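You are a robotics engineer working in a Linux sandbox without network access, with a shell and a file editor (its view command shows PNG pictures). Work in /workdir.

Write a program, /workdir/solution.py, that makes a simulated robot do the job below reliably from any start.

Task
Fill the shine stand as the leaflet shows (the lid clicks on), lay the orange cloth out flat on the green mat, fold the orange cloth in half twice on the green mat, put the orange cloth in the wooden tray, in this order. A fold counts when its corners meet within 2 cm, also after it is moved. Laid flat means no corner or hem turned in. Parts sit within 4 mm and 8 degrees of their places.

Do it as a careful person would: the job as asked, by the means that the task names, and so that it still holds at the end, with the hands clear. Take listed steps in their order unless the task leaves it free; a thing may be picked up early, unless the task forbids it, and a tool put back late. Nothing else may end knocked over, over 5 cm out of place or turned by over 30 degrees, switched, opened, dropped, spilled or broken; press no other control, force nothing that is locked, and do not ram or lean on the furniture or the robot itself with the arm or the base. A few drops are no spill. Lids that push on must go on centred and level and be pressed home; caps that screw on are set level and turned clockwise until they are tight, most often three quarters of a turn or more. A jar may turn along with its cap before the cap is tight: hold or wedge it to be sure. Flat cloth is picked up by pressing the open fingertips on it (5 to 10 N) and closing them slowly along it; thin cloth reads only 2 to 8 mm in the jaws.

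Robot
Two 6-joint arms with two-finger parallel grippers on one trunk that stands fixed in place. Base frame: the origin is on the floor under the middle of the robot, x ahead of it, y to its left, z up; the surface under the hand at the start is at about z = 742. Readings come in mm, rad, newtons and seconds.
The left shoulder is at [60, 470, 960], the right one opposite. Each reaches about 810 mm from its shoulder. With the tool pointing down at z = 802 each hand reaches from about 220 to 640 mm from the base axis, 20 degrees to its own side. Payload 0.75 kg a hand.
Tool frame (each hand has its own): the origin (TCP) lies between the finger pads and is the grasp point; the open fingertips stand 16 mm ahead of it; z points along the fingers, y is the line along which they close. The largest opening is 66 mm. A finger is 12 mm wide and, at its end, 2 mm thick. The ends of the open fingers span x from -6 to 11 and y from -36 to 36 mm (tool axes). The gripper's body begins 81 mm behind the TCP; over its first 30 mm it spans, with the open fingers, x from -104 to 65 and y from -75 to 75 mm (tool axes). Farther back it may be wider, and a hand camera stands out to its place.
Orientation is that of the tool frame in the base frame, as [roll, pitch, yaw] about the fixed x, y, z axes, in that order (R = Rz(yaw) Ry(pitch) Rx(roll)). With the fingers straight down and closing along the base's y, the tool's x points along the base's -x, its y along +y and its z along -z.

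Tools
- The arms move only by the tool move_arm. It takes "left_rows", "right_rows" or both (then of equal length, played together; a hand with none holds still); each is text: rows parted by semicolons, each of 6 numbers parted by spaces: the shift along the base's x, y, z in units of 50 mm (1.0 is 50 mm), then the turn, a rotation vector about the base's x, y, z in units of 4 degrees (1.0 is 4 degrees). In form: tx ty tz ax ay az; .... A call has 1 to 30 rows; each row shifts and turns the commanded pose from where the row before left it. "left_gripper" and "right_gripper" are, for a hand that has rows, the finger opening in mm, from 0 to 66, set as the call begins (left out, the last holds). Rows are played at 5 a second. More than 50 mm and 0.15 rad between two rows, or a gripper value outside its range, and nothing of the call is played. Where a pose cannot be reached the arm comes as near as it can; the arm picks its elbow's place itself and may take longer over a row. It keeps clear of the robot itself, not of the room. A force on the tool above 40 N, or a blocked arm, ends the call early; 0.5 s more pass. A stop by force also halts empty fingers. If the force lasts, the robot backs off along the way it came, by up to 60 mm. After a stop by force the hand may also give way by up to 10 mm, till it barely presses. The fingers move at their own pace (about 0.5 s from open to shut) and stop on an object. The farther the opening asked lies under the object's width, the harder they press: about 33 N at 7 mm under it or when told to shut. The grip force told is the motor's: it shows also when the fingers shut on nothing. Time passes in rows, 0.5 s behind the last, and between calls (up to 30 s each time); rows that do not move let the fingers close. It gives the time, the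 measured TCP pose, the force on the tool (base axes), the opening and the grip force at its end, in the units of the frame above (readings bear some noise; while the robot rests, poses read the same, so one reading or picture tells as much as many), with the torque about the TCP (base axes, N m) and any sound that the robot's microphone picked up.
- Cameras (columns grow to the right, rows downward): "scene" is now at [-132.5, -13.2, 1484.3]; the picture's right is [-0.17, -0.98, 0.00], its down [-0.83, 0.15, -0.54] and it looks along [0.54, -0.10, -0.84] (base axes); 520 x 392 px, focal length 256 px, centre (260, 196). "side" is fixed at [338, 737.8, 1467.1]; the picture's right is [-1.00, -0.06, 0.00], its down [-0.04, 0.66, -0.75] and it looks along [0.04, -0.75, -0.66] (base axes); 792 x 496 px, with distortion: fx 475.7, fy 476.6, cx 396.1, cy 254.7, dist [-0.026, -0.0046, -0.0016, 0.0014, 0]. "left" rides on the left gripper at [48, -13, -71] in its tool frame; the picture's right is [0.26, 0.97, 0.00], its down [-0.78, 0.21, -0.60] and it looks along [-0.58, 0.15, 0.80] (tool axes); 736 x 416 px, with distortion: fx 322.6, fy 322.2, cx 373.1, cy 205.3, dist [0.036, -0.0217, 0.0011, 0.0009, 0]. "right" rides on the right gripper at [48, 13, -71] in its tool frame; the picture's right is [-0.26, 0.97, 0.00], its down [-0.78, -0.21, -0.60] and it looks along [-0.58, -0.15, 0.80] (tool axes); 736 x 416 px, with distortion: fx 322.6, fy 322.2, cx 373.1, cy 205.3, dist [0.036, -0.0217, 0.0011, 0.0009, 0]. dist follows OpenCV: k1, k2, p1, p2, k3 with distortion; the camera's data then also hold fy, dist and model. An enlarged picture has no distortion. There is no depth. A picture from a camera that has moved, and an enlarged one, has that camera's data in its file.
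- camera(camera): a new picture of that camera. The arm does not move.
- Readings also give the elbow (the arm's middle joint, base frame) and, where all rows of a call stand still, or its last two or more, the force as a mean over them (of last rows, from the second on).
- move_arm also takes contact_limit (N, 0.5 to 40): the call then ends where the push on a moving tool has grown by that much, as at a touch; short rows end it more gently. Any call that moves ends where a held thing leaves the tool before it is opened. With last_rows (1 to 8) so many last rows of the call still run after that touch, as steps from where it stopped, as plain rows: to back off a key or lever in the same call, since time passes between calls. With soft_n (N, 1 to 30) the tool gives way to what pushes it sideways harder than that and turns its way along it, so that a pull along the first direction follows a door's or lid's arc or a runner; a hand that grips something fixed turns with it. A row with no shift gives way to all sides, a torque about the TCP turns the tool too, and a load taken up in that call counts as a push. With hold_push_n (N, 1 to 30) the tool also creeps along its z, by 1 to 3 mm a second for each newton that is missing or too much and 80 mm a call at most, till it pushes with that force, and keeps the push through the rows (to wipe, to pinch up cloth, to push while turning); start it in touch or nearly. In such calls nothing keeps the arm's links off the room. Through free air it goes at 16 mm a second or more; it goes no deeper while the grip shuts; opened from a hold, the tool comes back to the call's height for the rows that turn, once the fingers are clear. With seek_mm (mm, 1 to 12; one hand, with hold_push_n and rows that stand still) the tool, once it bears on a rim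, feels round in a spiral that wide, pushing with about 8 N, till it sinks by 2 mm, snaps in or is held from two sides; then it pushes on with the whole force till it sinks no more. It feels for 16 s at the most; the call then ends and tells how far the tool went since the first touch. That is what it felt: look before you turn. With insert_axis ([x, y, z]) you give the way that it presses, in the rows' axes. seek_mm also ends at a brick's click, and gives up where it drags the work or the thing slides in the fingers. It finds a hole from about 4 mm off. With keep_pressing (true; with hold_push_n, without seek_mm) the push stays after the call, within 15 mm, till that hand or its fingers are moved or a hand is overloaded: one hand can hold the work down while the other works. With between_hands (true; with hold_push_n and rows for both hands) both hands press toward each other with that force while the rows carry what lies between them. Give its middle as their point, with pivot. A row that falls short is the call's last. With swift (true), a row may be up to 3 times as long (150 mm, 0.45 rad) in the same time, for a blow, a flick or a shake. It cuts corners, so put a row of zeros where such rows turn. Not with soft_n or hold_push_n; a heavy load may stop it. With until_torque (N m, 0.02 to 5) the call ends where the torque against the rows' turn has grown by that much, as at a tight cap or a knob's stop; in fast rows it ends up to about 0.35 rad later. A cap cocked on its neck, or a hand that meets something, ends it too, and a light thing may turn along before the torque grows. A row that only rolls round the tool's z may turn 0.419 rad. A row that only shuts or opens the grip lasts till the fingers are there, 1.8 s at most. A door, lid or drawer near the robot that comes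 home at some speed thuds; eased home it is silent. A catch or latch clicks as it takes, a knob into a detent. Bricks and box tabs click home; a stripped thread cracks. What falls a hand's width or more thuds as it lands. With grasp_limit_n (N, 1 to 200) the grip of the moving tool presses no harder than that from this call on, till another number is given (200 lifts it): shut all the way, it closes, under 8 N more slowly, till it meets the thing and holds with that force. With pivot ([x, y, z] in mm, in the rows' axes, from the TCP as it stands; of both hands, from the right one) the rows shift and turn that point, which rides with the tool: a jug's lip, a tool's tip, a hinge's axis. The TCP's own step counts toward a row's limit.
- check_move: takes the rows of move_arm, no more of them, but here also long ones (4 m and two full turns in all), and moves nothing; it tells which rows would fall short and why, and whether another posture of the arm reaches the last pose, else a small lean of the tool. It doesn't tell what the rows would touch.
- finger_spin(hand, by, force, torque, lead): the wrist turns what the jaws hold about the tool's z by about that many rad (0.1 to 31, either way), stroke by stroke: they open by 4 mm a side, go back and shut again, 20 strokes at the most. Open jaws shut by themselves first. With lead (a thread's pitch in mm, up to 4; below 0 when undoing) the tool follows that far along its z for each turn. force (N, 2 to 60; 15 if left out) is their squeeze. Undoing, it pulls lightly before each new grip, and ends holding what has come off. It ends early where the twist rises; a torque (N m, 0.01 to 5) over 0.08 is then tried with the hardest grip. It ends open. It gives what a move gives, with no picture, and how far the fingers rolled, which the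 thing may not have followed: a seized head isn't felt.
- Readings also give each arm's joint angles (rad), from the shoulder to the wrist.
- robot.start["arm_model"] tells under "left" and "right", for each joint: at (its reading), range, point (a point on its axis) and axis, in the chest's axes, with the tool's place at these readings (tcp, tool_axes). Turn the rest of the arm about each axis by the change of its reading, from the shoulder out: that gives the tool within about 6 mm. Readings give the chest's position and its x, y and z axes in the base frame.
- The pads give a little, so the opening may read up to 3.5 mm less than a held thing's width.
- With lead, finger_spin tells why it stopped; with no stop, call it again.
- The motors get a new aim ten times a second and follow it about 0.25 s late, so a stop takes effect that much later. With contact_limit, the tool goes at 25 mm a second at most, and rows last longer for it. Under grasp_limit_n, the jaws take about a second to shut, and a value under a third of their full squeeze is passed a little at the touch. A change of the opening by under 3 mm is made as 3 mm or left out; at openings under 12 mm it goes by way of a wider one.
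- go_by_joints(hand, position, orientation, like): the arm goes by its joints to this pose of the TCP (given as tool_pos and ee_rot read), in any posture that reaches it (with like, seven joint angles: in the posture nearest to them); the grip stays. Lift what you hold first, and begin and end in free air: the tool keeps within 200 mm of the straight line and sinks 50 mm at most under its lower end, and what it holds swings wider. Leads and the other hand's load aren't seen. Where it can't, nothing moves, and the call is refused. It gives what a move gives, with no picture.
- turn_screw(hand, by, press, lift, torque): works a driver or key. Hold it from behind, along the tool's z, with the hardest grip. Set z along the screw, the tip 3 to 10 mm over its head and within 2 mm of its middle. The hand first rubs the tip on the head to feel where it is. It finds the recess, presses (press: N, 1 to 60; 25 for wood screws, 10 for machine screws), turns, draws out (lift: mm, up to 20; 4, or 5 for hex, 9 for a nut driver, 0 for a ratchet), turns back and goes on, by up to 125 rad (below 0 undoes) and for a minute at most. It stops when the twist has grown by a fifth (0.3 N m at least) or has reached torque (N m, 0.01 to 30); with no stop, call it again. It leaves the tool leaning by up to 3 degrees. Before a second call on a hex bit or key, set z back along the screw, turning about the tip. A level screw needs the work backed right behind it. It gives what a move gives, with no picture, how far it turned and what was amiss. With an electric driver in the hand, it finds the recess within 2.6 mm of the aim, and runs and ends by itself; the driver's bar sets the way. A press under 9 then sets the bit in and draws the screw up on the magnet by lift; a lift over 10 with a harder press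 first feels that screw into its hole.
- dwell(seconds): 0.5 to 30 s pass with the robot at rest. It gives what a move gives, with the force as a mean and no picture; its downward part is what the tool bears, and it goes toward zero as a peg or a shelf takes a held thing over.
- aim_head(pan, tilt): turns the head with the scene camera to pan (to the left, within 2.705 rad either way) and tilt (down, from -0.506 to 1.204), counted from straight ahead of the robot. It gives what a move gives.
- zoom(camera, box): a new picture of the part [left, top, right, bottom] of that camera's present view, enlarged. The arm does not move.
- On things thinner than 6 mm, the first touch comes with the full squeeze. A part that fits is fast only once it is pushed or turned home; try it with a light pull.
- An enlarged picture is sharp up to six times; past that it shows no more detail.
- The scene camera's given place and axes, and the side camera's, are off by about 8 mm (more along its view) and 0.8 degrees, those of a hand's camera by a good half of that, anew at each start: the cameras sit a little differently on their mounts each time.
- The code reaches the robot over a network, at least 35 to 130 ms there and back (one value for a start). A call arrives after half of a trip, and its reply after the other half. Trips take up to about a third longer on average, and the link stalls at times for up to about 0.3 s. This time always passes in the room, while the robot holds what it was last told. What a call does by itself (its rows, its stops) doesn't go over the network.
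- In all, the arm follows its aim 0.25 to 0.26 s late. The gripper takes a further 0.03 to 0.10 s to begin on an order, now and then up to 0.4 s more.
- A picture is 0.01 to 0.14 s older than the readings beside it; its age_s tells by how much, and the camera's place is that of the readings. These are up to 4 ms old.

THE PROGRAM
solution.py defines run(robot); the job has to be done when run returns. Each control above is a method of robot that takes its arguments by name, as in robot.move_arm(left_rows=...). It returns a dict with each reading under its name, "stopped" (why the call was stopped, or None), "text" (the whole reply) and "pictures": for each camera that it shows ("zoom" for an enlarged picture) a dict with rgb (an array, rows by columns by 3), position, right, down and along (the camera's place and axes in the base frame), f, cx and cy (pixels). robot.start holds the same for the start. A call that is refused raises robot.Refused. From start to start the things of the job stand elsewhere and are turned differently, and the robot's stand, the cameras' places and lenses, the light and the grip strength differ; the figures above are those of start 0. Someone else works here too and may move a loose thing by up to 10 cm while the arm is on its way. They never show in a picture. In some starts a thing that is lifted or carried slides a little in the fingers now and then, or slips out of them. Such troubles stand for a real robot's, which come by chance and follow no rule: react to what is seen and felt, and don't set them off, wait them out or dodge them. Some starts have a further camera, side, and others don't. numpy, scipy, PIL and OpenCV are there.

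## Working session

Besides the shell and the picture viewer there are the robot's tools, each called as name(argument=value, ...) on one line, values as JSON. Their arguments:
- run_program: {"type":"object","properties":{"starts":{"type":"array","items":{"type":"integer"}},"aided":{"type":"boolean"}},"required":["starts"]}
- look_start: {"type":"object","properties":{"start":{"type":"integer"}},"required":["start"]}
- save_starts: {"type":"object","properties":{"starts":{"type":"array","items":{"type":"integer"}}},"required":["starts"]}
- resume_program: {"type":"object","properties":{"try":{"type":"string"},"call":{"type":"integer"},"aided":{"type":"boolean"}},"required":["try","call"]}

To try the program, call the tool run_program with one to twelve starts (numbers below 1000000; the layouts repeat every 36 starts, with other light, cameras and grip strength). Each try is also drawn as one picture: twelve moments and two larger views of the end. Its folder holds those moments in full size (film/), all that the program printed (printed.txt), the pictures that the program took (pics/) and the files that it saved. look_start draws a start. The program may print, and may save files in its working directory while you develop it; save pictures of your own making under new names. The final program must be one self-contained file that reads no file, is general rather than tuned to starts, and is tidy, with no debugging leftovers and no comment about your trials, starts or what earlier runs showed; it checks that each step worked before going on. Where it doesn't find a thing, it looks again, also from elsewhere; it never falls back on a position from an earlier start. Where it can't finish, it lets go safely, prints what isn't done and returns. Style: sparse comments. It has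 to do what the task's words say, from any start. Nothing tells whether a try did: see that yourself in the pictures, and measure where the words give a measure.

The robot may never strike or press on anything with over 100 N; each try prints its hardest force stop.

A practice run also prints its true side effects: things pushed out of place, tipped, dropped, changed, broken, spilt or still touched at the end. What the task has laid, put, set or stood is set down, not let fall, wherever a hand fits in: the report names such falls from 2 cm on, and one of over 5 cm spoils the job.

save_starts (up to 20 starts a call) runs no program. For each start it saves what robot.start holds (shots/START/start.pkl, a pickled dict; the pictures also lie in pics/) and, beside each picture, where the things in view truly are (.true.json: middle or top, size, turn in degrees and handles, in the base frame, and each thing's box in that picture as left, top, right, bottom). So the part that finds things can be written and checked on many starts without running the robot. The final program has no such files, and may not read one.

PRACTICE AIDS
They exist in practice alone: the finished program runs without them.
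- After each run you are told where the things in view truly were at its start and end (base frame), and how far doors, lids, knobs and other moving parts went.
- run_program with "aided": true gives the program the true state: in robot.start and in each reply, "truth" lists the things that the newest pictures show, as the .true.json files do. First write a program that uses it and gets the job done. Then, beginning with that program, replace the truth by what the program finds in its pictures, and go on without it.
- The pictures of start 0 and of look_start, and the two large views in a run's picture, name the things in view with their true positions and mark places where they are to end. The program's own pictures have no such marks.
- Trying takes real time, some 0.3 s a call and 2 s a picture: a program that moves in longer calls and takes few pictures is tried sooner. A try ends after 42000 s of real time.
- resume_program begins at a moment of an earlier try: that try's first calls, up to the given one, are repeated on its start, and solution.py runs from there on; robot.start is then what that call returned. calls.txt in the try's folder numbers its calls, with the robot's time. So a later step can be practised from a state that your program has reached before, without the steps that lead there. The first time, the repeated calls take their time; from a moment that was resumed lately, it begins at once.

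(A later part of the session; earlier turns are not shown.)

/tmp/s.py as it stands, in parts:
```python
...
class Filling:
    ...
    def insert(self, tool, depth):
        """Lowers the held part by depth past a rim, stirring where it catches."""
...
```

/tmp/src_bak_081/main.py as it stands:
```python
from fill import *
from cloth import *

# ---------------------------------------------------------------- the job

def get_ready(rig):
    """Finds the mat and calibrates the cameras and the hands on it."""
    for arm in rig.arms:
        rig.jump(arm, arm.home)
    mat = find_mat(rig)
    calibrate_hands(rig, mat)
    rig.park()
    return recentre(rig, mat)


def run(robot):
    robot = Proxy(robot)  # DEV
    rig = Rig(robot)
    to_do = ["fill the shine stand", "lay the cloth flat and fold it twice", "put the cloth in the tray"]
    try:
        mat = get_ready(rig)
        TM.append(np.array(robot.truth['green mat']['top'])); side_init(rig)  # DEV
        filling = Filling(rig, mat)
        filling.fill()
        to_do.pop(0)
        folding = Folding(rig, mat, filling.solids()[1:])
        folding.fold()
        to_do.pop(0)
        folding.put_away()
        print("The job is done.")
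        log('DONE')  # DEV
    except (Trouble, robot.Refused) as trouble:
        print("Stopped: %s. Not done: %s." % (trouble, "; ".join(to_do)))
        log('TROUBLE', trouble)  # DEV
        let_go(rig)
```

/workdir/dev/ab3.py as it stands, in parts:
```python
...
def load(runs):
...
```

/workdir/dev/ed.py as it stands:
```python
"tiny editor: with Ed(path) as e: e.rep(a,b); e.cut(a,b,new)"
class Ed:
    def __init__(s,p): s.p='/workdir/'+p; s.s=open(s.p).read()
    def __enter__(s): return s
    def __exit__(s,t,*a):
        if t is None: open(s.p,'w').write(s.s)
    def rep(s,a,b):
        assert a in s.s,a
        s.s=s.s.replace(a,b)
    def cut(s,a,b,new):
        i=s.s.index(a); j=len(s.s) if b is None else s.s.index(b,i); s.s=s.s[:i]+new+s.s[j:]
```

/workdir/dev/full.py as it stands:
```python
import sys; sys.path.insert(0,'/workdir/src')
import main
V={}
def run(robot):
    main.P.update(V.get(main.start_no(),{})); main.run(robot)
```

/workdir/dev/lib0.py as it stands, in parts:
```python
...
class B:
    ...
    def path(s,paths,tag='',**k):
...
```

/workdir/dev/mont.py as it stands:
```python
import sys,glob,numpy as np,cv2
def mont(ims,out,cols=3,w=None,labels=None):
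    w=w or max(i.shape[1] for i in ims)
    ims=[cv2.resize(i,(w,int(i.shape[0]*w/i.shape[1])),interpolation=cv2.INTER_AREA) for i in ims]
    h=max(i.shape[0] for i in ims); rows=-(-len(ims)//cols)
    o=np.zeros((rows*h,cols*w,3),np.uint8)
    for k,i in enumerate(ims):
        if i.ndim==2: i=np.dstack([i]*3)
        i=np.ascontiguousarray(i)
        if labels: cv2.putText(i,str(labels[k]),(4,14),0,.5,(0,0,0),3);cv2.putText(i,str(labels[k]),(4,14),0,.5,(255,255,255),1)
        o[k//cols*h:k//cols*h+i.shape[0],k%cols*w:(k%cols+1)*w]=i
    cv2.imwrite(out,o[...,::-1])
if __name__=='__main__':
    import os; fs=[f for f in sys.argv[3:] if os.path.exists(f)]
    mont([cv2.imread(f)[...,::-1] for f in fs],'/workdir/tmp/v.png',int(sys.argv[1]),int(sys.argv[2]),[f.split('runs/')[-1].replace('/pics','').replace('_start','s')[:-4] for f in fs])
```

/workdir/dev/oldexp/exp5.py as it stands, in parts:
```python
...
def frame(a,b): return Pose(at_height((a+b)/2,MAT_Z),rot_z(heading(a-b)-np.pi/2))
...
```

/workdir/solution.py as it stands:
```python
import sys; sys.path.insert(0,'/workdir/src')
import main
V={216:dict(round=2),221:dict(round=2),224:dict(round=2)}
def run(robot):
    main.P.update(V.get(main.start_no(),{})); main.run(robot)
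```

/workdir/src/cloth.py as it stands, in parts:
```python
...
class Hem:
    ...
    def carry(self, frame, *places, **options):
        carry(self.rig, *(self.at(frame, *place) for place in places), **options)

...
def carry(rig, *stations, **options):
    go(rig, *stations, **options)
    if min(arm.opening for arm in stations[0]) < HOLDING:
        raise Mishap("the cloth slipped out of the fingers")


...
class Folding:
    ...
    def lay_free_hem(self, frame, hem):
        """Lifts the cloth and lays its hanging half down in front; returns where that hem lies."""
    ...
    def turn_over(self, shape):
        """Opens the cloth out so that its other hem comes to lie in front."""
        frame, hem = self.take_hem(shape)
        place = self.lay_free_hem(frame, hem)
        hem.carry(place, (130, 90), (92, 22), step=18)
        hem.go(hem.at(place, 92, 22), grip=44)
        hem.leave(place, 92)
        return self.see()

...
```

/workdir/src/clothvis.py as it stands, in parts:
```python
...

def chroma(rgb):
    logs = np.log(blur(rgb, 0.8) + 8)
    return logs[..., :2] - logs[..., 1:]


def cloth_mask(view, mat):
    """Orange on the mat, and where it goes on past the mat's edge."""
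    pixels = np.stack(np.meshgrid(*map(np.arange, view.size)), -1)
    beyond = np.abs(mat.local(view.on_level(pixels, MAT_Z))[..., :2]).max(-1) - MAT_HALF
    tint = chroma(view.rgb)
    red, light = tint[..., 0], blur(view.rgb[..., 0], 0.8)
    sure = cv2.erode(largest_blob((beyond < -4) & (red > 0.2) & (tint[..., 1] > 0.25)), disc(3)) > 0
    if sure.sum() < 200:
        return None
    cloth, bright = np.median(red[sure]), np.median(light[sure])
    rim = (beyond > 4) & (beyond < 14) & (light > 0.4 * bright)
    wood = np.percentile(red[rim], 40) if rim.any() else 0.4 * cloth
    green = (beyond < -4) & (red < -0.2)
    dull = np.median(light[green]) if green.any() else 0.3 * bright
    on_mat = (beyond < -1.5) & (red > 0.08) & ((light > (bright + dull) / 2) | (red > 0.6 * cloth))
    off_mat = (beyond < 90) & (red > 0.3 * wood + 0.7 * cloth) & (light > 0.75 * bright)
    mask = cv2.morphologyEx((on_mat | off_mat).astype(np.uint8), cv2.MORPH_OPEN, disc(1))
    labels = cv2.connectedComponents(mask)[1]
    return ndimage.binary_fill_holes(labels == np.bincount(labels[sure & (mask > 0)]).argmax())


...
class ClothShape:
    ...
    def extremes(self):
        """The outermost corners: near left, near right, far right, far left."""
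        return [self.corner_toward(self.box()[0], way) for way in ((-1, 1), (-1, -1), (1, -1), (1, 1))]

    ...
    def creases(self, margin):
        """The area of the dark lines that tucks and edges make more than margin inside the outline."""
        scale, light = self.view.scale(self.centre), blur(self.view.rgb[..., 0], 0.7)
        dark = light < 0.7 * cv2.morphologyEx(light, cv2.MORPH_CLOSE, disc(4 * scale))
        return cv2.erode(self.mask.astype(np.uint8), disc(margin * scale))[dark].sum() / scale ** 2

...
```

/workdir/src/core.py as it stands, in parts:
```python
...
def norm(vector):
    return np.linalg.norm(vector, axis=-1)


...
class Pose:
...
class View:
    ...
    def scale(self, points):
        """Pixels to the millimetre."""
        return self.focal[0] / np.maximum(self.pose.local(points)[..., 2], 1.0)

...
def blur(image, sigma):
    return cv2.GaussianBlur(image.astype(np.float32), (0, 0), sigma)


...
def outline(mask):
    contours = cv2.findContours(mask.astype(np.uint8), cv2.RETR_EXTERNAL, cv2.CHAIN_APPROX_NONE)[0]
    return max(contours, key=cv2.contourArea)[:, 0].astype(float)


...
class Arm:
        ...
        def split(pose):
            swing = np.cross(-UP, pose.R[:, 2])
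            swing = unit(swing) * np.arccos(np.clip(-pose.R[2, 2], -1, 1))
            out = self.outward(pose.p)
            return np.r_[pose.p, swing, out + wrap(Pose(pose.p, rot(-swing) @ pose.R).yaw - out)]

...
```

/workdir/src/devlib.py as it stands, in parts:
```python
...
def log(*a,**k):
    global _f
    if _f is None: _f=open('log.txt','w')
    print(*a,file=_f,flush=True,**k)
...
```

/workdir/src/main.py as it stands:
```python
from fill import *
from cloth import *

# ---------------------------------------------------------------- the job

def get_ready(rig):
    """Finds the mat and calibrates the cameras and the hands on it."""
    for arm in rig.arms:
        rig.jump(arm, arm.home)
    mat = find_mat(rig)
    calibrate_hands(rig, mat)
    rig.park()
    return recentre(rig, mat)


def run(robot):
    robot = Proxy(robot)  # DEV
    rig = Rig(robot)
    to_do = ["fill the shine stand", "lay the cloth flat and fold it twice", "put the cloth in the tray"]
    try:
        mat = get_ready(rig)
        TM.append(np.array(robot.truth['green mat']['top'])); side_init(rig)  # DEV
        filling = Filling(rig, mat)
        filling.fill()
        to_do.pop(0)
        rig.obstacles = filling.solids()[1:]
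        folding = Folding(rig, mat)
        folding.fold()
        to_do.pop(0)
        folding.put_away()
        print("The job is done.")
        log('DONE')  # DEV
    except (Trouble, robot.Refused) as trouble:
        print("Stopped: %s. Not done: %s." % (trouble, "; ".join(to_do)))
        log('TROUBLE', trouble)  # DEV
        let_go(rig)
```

```bash
cd /workdir; PYTHONPATH=dev python3 - <<'EOF'
from ed import Ed
with Ed('src/clothvis.py') as e:
    e.rep('''def chroma(rgb):
    logs = np.log(blur(rgb, 0.8) + 8)
''','''def unclipped(rgb):
    """The picture with its red made up from how yellow it is, where that has run into the top of the range."""
    red, green, blue = np.moveaxis(rgb + 8.0, -1, 0)
    likely = np.maximum(0.88 * green * (green / blue) ** 0.8 - red, 0)
    return np.dstack([rgb[..., 0] + likely * np.clip((blur(rgb[..., 0], 0.8) - 240) / 8, 0, 1), rgb[..., 1:]])


def chroma(rgb):
    logs = np.log(blur(unclipped(rgb), 0.8) + 8)
''')
    e.rep("red, light = tint[..., 0], blur(view.rgb[..., 0], 0.8)","red, light = tint[..., 0], blur(unclipped(view.rgb)[..., 0], 0.8)")
    e.rep("self.view.scale(self.centre), blur(self.view.rgb[..., 0], 0.7)","self.view.scale(self.centre), blur(unclipped(self.view.rgb)[..., 0], 0.7)")
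with Ed('src/cloth.py') as e:
    e.rep('''        place = self.lay_free_hem(frame, hem)
        hem.carry(place, (130, 90)''','''        place = self.lay_free_hem(Pose(frame.p, self.mat.R), hem)
        hem.carry(place, (130, 90)''')
EOF
cat > dev/gain.py <<'EOF'
"the outline under made-up over- and underexposure, against the one as taken"
import sys,glob,pickle,copy; sys.path.insert(0,'/workdir/src')
from clothvis import *
import clothvis; clothvis.log=lambda *a:None
from scipy.spatial import cKDTree
res={}
for f in sorted(glob.glob('/workdir/runs/08[48]*/k*.pkl')):
    kind=f.split(' ')[-1][:-4]
    if kind not in('flat','lay1','fold1','turn','held','apex','fold2','face'): continue
    view,mat,F,c=pickle.load(open(f,'rb')); m=cloth_mask(view,mat)
    if m is None: continue
    s=ClothShape(view,m); base=np.median(view.rgb[m][:,1])
    for target in(90,215,240):
        v=copy.copy(view); v.rgb=np.clip(view.rgb*(target/base),0,255).astype(np.uint8); m2=cloth_mask(v,mat)
        if m2 is None: res.setdefault((kind,target),[]).append([99,99,99]); continue
        s2=ClothShape(v,m2); d=max(cKDTree(s.edge).query(s2.edge)[0].max(),cKDTree(s2.edge).query(s.edge)[0].max())
        res.setdefault((kind,target),[]).append([d,max(norm(a.p-b.p) for a,b in zip(s.extremes(),s2.extremes())),s2.creases(4)-s.creases(4)])
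for k,v in sorted(res.items()): v=np.array(v); print(k,len(v),'outline',np.percentile(v[:,0],[50,90,100]),'corners',np.percentile(v[:,1],[50,90,100]),'creases',np.percentile(v[:,2],[0,50,100]))
EOF
python3 dev/gain.py; grep 'TR held\|TR drift\|TR low\|TR set\|TR out\|NOTE fold2\|NOTE face\|TR r2\|TR tow\|NOTE tray\|^gaps' runs/088_start218/log.txt runs/088_start220/log.txt -h | cut -c1-170
```

```text
gaps 1 [[-4,1],[2,-13]]
TR held [28,23] [[25,-5,17],[19,-2,10]] 2.3
TR drift [-17,-7] [[12,164],[16,162]]
TR low [[6,28,63],[-8,0,1],[1,0,1],[-1,30,53]]
TR set [[3,16,28],[-8,-2,1],[1,-5,1],[-6,18,21]] tip [-25,25,13] lag [0,-1,-2] F [-4,-2,2] [22.1, 2.3]
TR out [[4,-2,8],[-8,-3,1],[-2,-6,1],[-10,5,11]] tip [-26,-9,21] lag [0,0,-1] F [4,2,-4] [22.1, 14.3]
NOTE fold2 FL,FR,NR,NL [[4,-2,8],[-8,-3,1],[-2,-6,1],[-10,5,11]] seen 
NOTE face FL,FR,NR,NL [[48,122,5],[53,108,1],[55,115,1],[44,109,9]] seen 
TR r2 [[76,150,5],[81,136,1],[83,143,1],[72,138,9]] tip [1,27,15] lag [1,0,3] F [-4,-1,2] [0.0, 3.4]
TR tow xy 21 3d 24 [[80,117,31],[81,107,19],[85,105,18],[68,117,30]]
NOTE tray FL,FR,NR,NL [[51,-265,10],[50,-273,4],[53,-276,4],[38,-264,9]] seen 
gaps 1 [[-4,2],[4,-13]]
TR held [25,17] [[21,-4,16],[15,0,9]] 2.5
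TR drift [-27,-6] [[-2,166],[10,164]]
TR low [[16,22,60],[-8,0,1],[0,1,2],[7,24,51]]
TR set [[-2,16,33],[-7,1,1],[1,2,1],[-11,15,21]] tip [-24,22,14] lag [0,-1,0] F [-3,-2,2] [22.2, 2.3]
TR out [[-4,-4,20],[-8,-1,1],[-1,-1,1],[-12,5,14]] tip [-24,-6,20] lag [1,0,-2] F [4,3,-3] [22.2, 14.4]
NOTE fold2 FL,FR,NR,NL [[-4,-4,20],[-8,-1,1],[-1,-1,1],[-12,5,14]] seen 
NOTE face FL,FR,NR,NL [[54,116,12],[50,109,1],[51,117,2],[44,106,8]] seen 
TR r2 [[87,142,12],[84,134,1],[84,142,2],[78,131,8]] tip [0,28,11] lag [0,1,-2] F [-3,-1,3] [0.0, 3.2]
TR tow xy 13 3d 23 [[91,109,26],[87,106,4],[88,105,5],[79,104,14]]
NOTE tray FL,FR,NR,NL [[61,-273,11],[56,-276,4],[58,-278,5],[49,-278,9]] seen Traceback (most recent call last):
  File "/workdir/dev/gain.py", line 10, in <module>
    view,mat,F,c=pickle.load(open(f,'rb')); m=cloth_mask(view,mat)
                                              ~~~~~~~~~~^^^^^^^^^^
  File "/workdir/src/clothvis.py", line 24, in cloth_mask
    pixels = np.stack(np.meshgrid(*map(np.arange, view.size)), -1)
                                                  ^^^^^^^^^
AttributeError: 'list' object has no attribute 'size'
```

```bash
cd /workdir; sed -i "s/view,mat,F,c=pickle.load(open(f,'rb')); m=cloth_mask(view,mat)/a=pickle.load(open(f,'rb'))\n    if isinstance(a[0],list): continue\n    view,mat,F,c=a; m=cloth_mask(view,mat)/" dev/gain.py; python3 dev/gain.py; cat src/things.py
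```

```text
('apex', 90) 22 outline [0.7 1.5 3.1] corners [0.8 5.2 8.8] creases [-12.7   0.    2.9]
('apex', 215) 22 outline [2.7 4.7 7.8] corners [ 6.2  7.3 32.3] creases [-157.9  -72.4  -25.3]
('apex', 240) 22 outline [ 7.1 20.7 45.8] corners [ 6.5 26.9 43.7] creases [-542.3 -150.1  -50. ]
('face', 90) 22 outline [0.4 0.6 0.6] corners [0.3 1.8 6.9] creases [-0.   0.4  3.9]
('face', 215) 22 outline [0.9 1.1 1.3] corners [1.3 7.  7.6] creases [-30.1  16.7 105.7]
('face', 240) 22 outline [ 1.6  5.3 23.5] corners [2.  7.3 7.9] creases [-40.   21.9  76. ]
('flat', 90) 23 outline [0.7 0.9 1.5] corners [0.2 0.4 0.5] creases [0. 0. 0.]
('flat', 215) 23 outline [1.9 2.  2.1] corners [0.8 1.4 1.7] creases [0. 0. 0.]
('flat', 240) 23 outline [2.1 2.4 2.5] corners [1.3 2.  2.4] creases [0. 0. 0.]
('fold1', 90) 22 outline [0.4 0.5 0.6] corners [0.1 0.3 0.3] creases [0. 0. 0.]
('fold1', 215) 22 outline [1.1 1.2 1.2] corners [0.6 1.  1.3] creases [0.  0.  5.6]
('fold1', 240) 22 outline [ 1.2 16.4 24.8] corners [1.1 1.8 6.3] creases [0.  0.  4.4]
('fold2', 90) 21 outline [0.4 0.6 0.8] corners [0.1 0.3 0.5] creases [-0.   0.   0.4]
('fold2', 215) 21 outline [0.9 1.  1.1] corners [0.7 1.3 3.1] creases [-18.2   0.    5.8]
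('fold2', 240) 21 outline [1.3 2.6 8.1] corners [1.2 2.1 5.7] creases [-15.1   0.    5.8]
('held', 90) 22 outline [0.5 0.7 1.2] corners [0.1 0.3 5.7] creases [-0.2  0.   0.8]
('held', 215) 22 outline [0.7 1.6 4. ] corners [0.3 0.8 1.2] creases [-23.1   0.    3.1]
('held', 240) 22 outline [ 1.   2.6 19.9] corners [0.6 1.2 6.9] creases [-26.4   0.    3.9]
('lay1', 90) 23 outline [0.4 0.6 0.9] corners [0.  0.2 0.3] creases [0. 0. 0.]
('lay1', 215) 23 outline [1.  1.7 1.8] corners [0.5 0.9 2.1] creases [0. 0. 0.]
('lay1', 240) 23 outline [1.2 1.7 1.8] corners [0.9 1.4 2. ] creases [0. 0. 0.]
('turn', 90) 22 outline [0.6 0.7 0.8] corners [0.1 0.6 5.6] creases [-0.8 -0.   0.8]
('turn', 215) 22 outline [ 1.4 20.3 23.8] corners [ 2.3 11.8 28.1] creases [-15.   -0.8  17.3]
('turn', 240) 22 outline [ 1.7 19.8 23.7] corners [ 2.5  9.2 28.8] creases [-21.3  -0.   15.8]
from core import *
from calib import *

# ---------------------------------------------------------------- rigid things

# Weights on the logarithms of red, green and blue that tell a piece from what is round it.
DARK, LIGHT, BLUE, YELLOW, RED = np.array([[-0.2, -0.3, -0.3], [0, 0.2, 0.7], [-0.6, 0, 0.6], [0.4, 0.3, -0.7],
                                           [0.8, -1.1, 0.3]])
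ANY_EDGE = np.zeros(3)


def lathe(*rings, at=(0, 0)):
    """Points on circles, each given as (radius, height)."""
    return np.concatenate([circle(at_height(at, z), radius, 48)[0] for radius, z in rings])


def slab(half_x, half_y, low, high, rounding=0.0, at=(0, 0)):
    ball = lathe(*[(np.cos(a), np.sin(a)) for a in np.linspace(-1.5, 1.5, 9)])[::3] if rounding else np.zeros((1, 3))
    corners = [(at[0] + x * (half_x - rounding), at[1] + y * (half_y - rounding), z)
               for x in (-1, 1) for y in (-1, 1) for z in (low + rounding, high - rounding)]
    return np.concatenate([corner + rounding * ball for corner in corners])


def log_colours(rgb):
    return np.log(blur(rgb, 0.7) + 8)


def silhouette(view, pose, pieces):
    """Points, pixels, outward normals and tints along the outlines of convex pieces, the top one first."""
    found, hulls = [], []
    for points, tint in pieces:
        pixels = view.project(pose.apply(points)).astype(np.float32)
        ring = cv2.convexHull(pixels, clockwise=True, returnPoints=False)[:, 0]
        ring = np.r_[ring, ring[0]]
        run = np.r_[0, np.cumsum(norm(np.diff(points[ring], axis=0)))]
        stops = np.linspace(0, run[-1], int(np.clip(run[-1] / 3, 16, 90)), endpoint=False) + 0.1
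        spots, ahead = (np.stack([np.interp(stops + shift, run, column) for column in points[ring].T], -1)
                        for shift in (0, 0.2))
        at, normals = view.across(pose.apply(spots), (ahead - spots) @ pose.R.T)
        keep = view.inside(at, 3) & (sample(view.hidden, at[None])[0] == 0)
        for hull in hulls:
            keep &= [cv2.pointPolygonTest(hull, (float(x), float(y)), True) < -1 for x, y in at]
        hulls.append(pixels[ring])
        found.append((spots[keep], at[keep], normals[keep], np.tile(tint, (keep.sum(), 1))))
    return join(found)


def match_edges(view, colours, pose, pieces, reach):
    """Finds the pieces' outlines within reach mm; also tells how many points were sought."""
    points, pixels, normals, tints = silhouette(view, pose, pieces)
    if len(points) == 0:
        return (points, pixels, normals), 0
    span = np.ceil(max(reach * view.scale(pose.apply(points)).mean(), 2))
    offsets = np.arange(-span, span + 0.1, 0.5)
    changes = -np.gradient(profiles(colours, pixels, normals, offsets, (-1, 0, 1)), axis=1)
    unsigned = 0.55 * np.minimum(norm(changes), 0.1 + 0.1 * norm(changes))
    slopes = np.where(tints.any(1)[:, None], (changes * tints[:, None]).sum(2), unsigned)
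    shift, height = peaks(slopes * (1 - 0.5 * (offsets / span) ** 2), offsets)
    keep = height > 0.018
    return (points[keep], (pixels + shift[:, None] * normals)[keep], normals[keep]), len(points)


def fit_pose(views, pieces, pose, spread, reaches=(6, 3, 1.5, 0.8), pivot=(0, 0, 0)):
    """The pose that fits the pictures best, and the share of the outline that is seen there.

    spread tells how far the pose may shift along, and turn about, its own axes at pivot."""
    colours = [log_colours(view.rgb) for view in views]
    free = np.diag(np.array(spread, float))[np.flatnonzero(spread)]
    x, support = np.zeros(len(free)), 0.0

    def place(x):
        return pose @ Pose(pivot).moved(x @ free) @ Pose(pivot).inverse()

    def errors(x):
        moved = place(x)
        return np.concatenate([misfit(view, moved.apply(points), pixels, normals)
                               for view, (points, pixels, normals) in zip(views, matches)])

    for reach in reaches:
        matches, sought = zip(*[match_edges(*pair, place(x), pieces, reach) for pair in zip(views, colours)])
        if len(errors(x)) < 14:
            return pose, 0.0
        slack = max(0.5, reach * views[0].scale(pose.apply(pivot)) / 4)
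        x = solve(lambda x: np.r_[errors(x), x * 0.5], x, np.full(len(x), 0.1), loss="cauchy", f_scale=slack).x
        support = (np.abs(errors(x)) < 2 * slack).sum() / max(sum(sought), 30)
    return place(x), support


def level_grid(centre, half, z):
    return np.stack(np.mgrid[-half[0]:half[0]:2.0, -half[1]:half[1]:2.0, 0:1], -1)[:, :, 0] + at_height(centre, z)


def shades(view):
    """Red over green, green over blue and brightness, each against the table's wood."""
    logs = log_colours(view.rgb)
    image = np.dstack([logs[..., :2] - logs[..., 1:], logs[..., 1]])
    wood = (np.abs(image[..., :2] - [0.16, 0.4]) < [0.14, 0.2]).all(2) & (view.hidden == 0)
    return image - np.float32(np.median(image[wood], 0) if wood.mean() > 0.05 else [0.15, 0.35, 4.9])


class Patch:
    """A level cut through a thing, and its shade with the leeway of that."""

    def __init__(self, z, half, radius, shade, leeway):
        self.z, self.half, self.radius, self.shade, self.leeway = z, half, radius, shade, leeway

    def scores(self, view, image, grid, yaws):
        pixels = view.project(grid + self.z * UP)
        like = np.exp(-0.5 * norm((image - self.shade) / self.leeway) ** 2) * (view.hidden == 0)
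        plan = sample(like, pixels) * view.inside(pixels)
        size = int(norm(self.half) + self.radius + 10) // 2
        window = 2.0 * np.stack(np.mgrid[-size:size + 1, -size:size + 1], -1)
        scores = []
        for yaw in yaws:
            distance = box_distance(window @ rot_z(yaw)[:2, :2], self.half, self.radius)
            inside, border = distance < 0, (distance > 3) & (distance < 10)
            scores.append(cv2.filter2D(plan, -1, inside / inside.sum() - 0.7 * border / border.sum()))
        return np.maximum(scores, 0)


class Kind:
    """What a thing looks like; its own frame lies in the middle of its foot."""

    def __init__(self, name, half, radius, height, pieces, patches, period=0, enough=0.55):
        self.name, self.half, self.radius, self.height = name, np.array(half, float), radius, height
        self.pieces, self.patches, self.period, self.enough = pieces, patches, np.radians(period), enough

    def refine(self, views, pose):
        reaches = (24, 12, 6, 3, 1.5, 0.8)[0 if self.half.min() > 100 else 2:]
        return fit_pose(views, self.pieces, pose, [6, 6, 0, 0, 0, 0.08 if self.period else 0], reaches)

    def search(self, view, centre, half, foot=TABLE_Z):
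        """The likeliest pose of the thing, standing within half of centre, and its support."""
        grid = level_grid(centre, half, foot)
        yaws = np.radians(np.arange(0, 180, 6)) if self.period else [0.0]
        image = shades(view)
        scores = np.prod([patch.scores(view, image, grid, yaws) for patch in self.patches], 0)
        scores **= 1 / len(self.patches)
        top = scores.max(0)
        cells = np.argwhere((top == ndimage.maximum_filter(top, 11)) & (top > max(0.15, 0.5 * top.max())))
        fits = [self.refine([view], Pose(grid[i, j], rot_z(yaws[scores[:, i, j].argmax()] + turn)))
                for i, j in sorted(cells, key=lambda cell: -top[tuple(cell)])[:4]
                for turn in np.arange(0, max(self.period - 0.1, 0.1), np.pi / 2)]
        return max(fits, key=lambda fit: fit[1], default=(None, 0.0))


TIN = Kind("wax tin", (0, 0), 26, 29,
           [(lathe((23.05, 29)), DARK)],
           [Patch(29, (0, 0), 22, (0.07, -0.18, -0.8), (0.08, 0.07, 0.35))], enough=0.62)
LID = Kind("tin lid", (0, 0), 27, 10,
           [(lathe((18.5, 10)), BLUE), (lathe((21.3, 10)), YELLOW), (lathe((27, 9), (27, 5)), BLUE)],
           [Patch(9, (0, 0), 26, (-0.56, -0.92, -0.6), (0.2, 0.2, 0.35))])
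BRUSH = Kind("brush", (52, 14), 3, 30,
             [(slab(54.7, 16.75, 12.5, 30.2, 4), RED)],
             [Patch(24, (51, 13), 3, (0.56, -0.18, -0.65), (0.2, 0.14, 0.5))], period=180)
BOTTLE = Kind("bottle", (0, 0), 16, 70,
              [(lathe((9.6, 69.7), (9.6, 56.3)), DARK), (lathe((9.6, 56.3), (16, 48.3), (16, 31)), LIGHT),
               (lathe((16, 31), (16, 22.5)), DARK), (lathe((16, 22.5), (16, 0)), BLUE)],
              [Patch(64, (0, 0), 10, (-0.14, -0.32, -1.1), (0.1, 0.12, 0.6)),
               Patch(28, (0, 0), 13, (-0.13, -0.27, 0.3), (0.08, 0.1, 0.35))])
DAUBER = Kind("dauber", (0, 0), 13, 106,
              [(lathe((12.8, 104.3), (11, 88.3)), DARK), (lathe((11.4, 88.3), (11.4, 80)), YELLOW),
               (lathe((5.5, 80), (5.5, 2), (4, 0)), YELLOW)],
              [Patch(98, (0, 0), 13, (-0.02, -0.22, -0.9), (0.08, 0.09, 0.55)),
               Patch(12, (18, 18), 1, (-0.33, -0.42, -0.5), (0.12, 0.12, 0.5))], enough=0.48)

STAND_TOP, BUSH_TOP = 18.0, 38.0
TIN_POCKET, BOTTLE_POCKET, SLOT, BUSH = (-24.4, 50.1), (-24.4, -45.0), (35.6, 25.0), (35.5, -66.3)
STAND = Kind("shine stand", (65, 90), 0, STAND_TOP,
             [(lathe((5.6, BUSH_TOP), at=BUSH), DARK), (lathe((12, BUSH_TOP), (12, STAND_TOP), at=BUSH), YELLOW),
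              (lathe((26.9, STAND_TOP), at=TIN_POCKET), DARK), (lathe((16.8, STAND_TOP), at=BOTTLE_POCKET), DARK),
              (slab(15.1, 52.1, STAND_TOP, STAND_TOP, at=SLOT), DARK)]
             + [(lathe((3.6, STAND_TOP), (2.5, STAND_TOP + 1), at=(56.3 * x, 81.2 * y)), BLUE)
                for x in (-1, 1) for y in (-1, 1)] + [(slab(65, 90, 0, STAND_TOP), YELLOW)],
             [Patch(14, (65, 90), 0, (0.12, 0.16, 0), (0.06, 0.08, 0.5))], period=360)
TRAY = Kind("wooden tray", (128, 114), 0, 26,
            [(slab(127, 113, 0, 25.5, 2), 0.5 * DARK + RED)],
            [Patch(16, (128, 114), 0, (0.2, 0, -0.6), (0.1, 0.12, 0.45))], period=180)


def find_plate(view, centre, half):
    """The blue plate of the next job, as a pose and half sides; None if it is not in view."""
    grid = level_grid(centre, half, TABLE_Z + 6)
    pixels = view.project(grid)
    blue = (norm((sample(shades(view), pixels)[..., :2] - [-0.45, -0.66])) < 0.17) & view.inside(pixels)
    blue = cv2.morphologyEx(blue.astype(np.uint8), cv2.MORPH_OPEN, disc(2))
    if blue.sum() < 1500:
        return None
    middle, size, angle = cv2.minAreaRect(grid[largest_blob(blue) > 0][:, :2].astype(np.float32))
    return Pose(at_height(middle, TABLE_Z), rot_z(np.radians(angle))), np.array(size) / 2
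```

```bash
cd /workdir; cat > dev/gain2.py <<'EOF'
import sys,glob,pickle,copy; sys.path.insert(0,'/workdir/src'); sys.path.insert(0,'/workdir/dev')
from clothvis import *
from mont import mont
from scipy.spatial import cKDTree
ims=[];labs=[]
for kind,target,n in(('turn',215,3),('apex',225,3)):
  k=0
  for f in sorted(glob.glob('/workdir/runs/08[48]*/k* %s.pkl'%kind)):
    a=pickle.load(open(f,'rb'))
    if isinstance(a[0],list): continue
    view,mat,F,c=a; m=cloth_mask(view,mat); s=ClothShape(view,m); base=np.median(view.rgb[m][:,1])
    v=copy.copy(view); v.rgb=np.clip(view.rgb*(target/base),0,255).astype(np.uint8); m2=cloth_mask(v,mat); s2=ClothShape(v,m2)
    d=max(cKDTree(s.edge).query(s2.edge)[0].max(),cKDTree(s2.edge).query(s.edge)[0].max())
    if d>7 and k<n:
        k+=1; im=v.rgb.copy(); cv2.polylines(im,[np.int32(outline(m))],True,(0,0,255),1); cv2.polylines(im,[np.int32(outline(m2))],True,(255,0,0),1); ims.append(im); labs.append(f.split('runs/')[-1]+' %d'%d)
mont(ims,'/workdir/tmp/v.png',3,520,labs)
EOF
python3 dev/gain2.py
```

```text
(no output)
```

View /workdir/tmp/v.png

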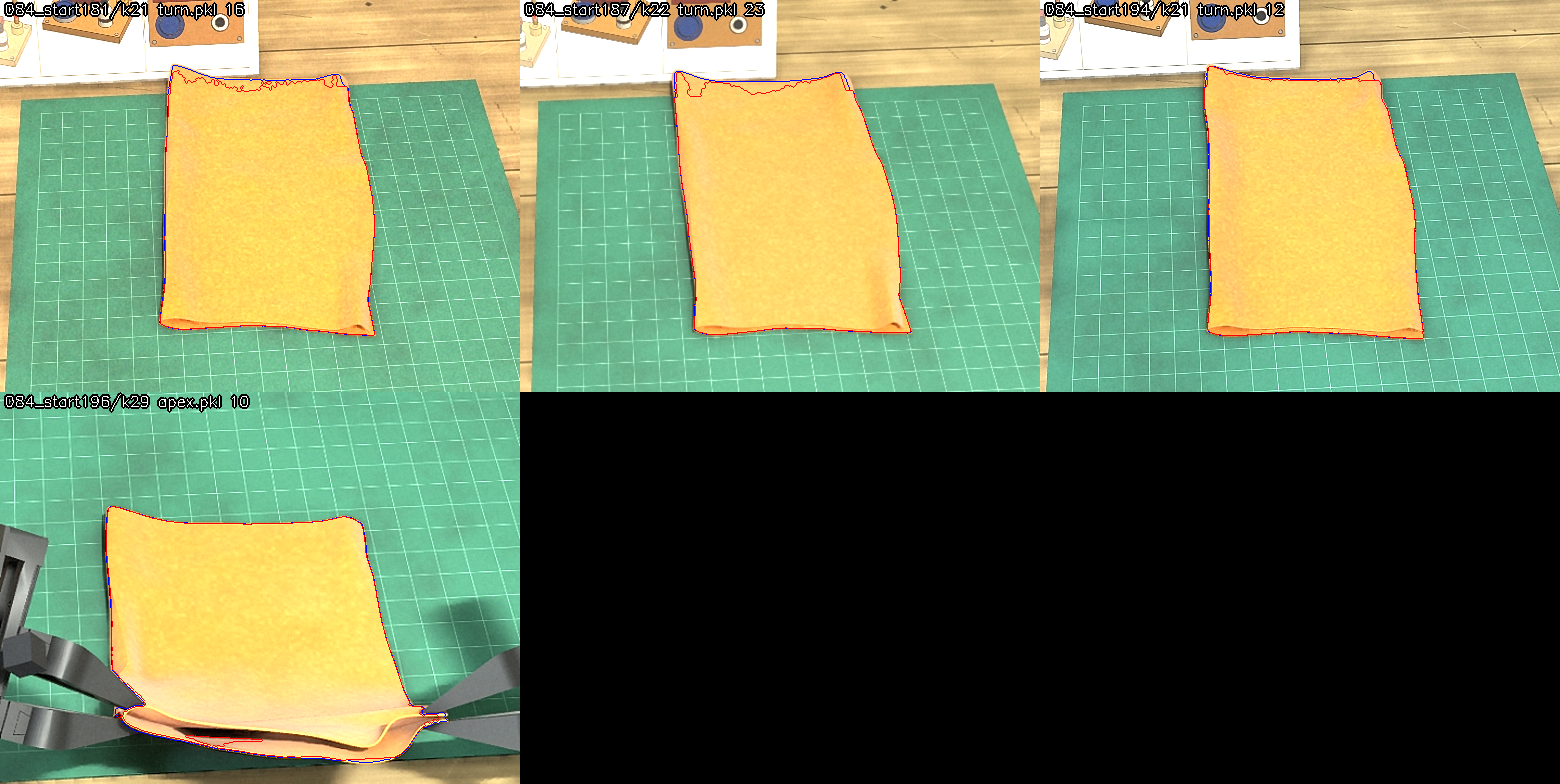

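```bash
cd /workdir; cp dev/full.py solution.py
```

```text
(no output)
```

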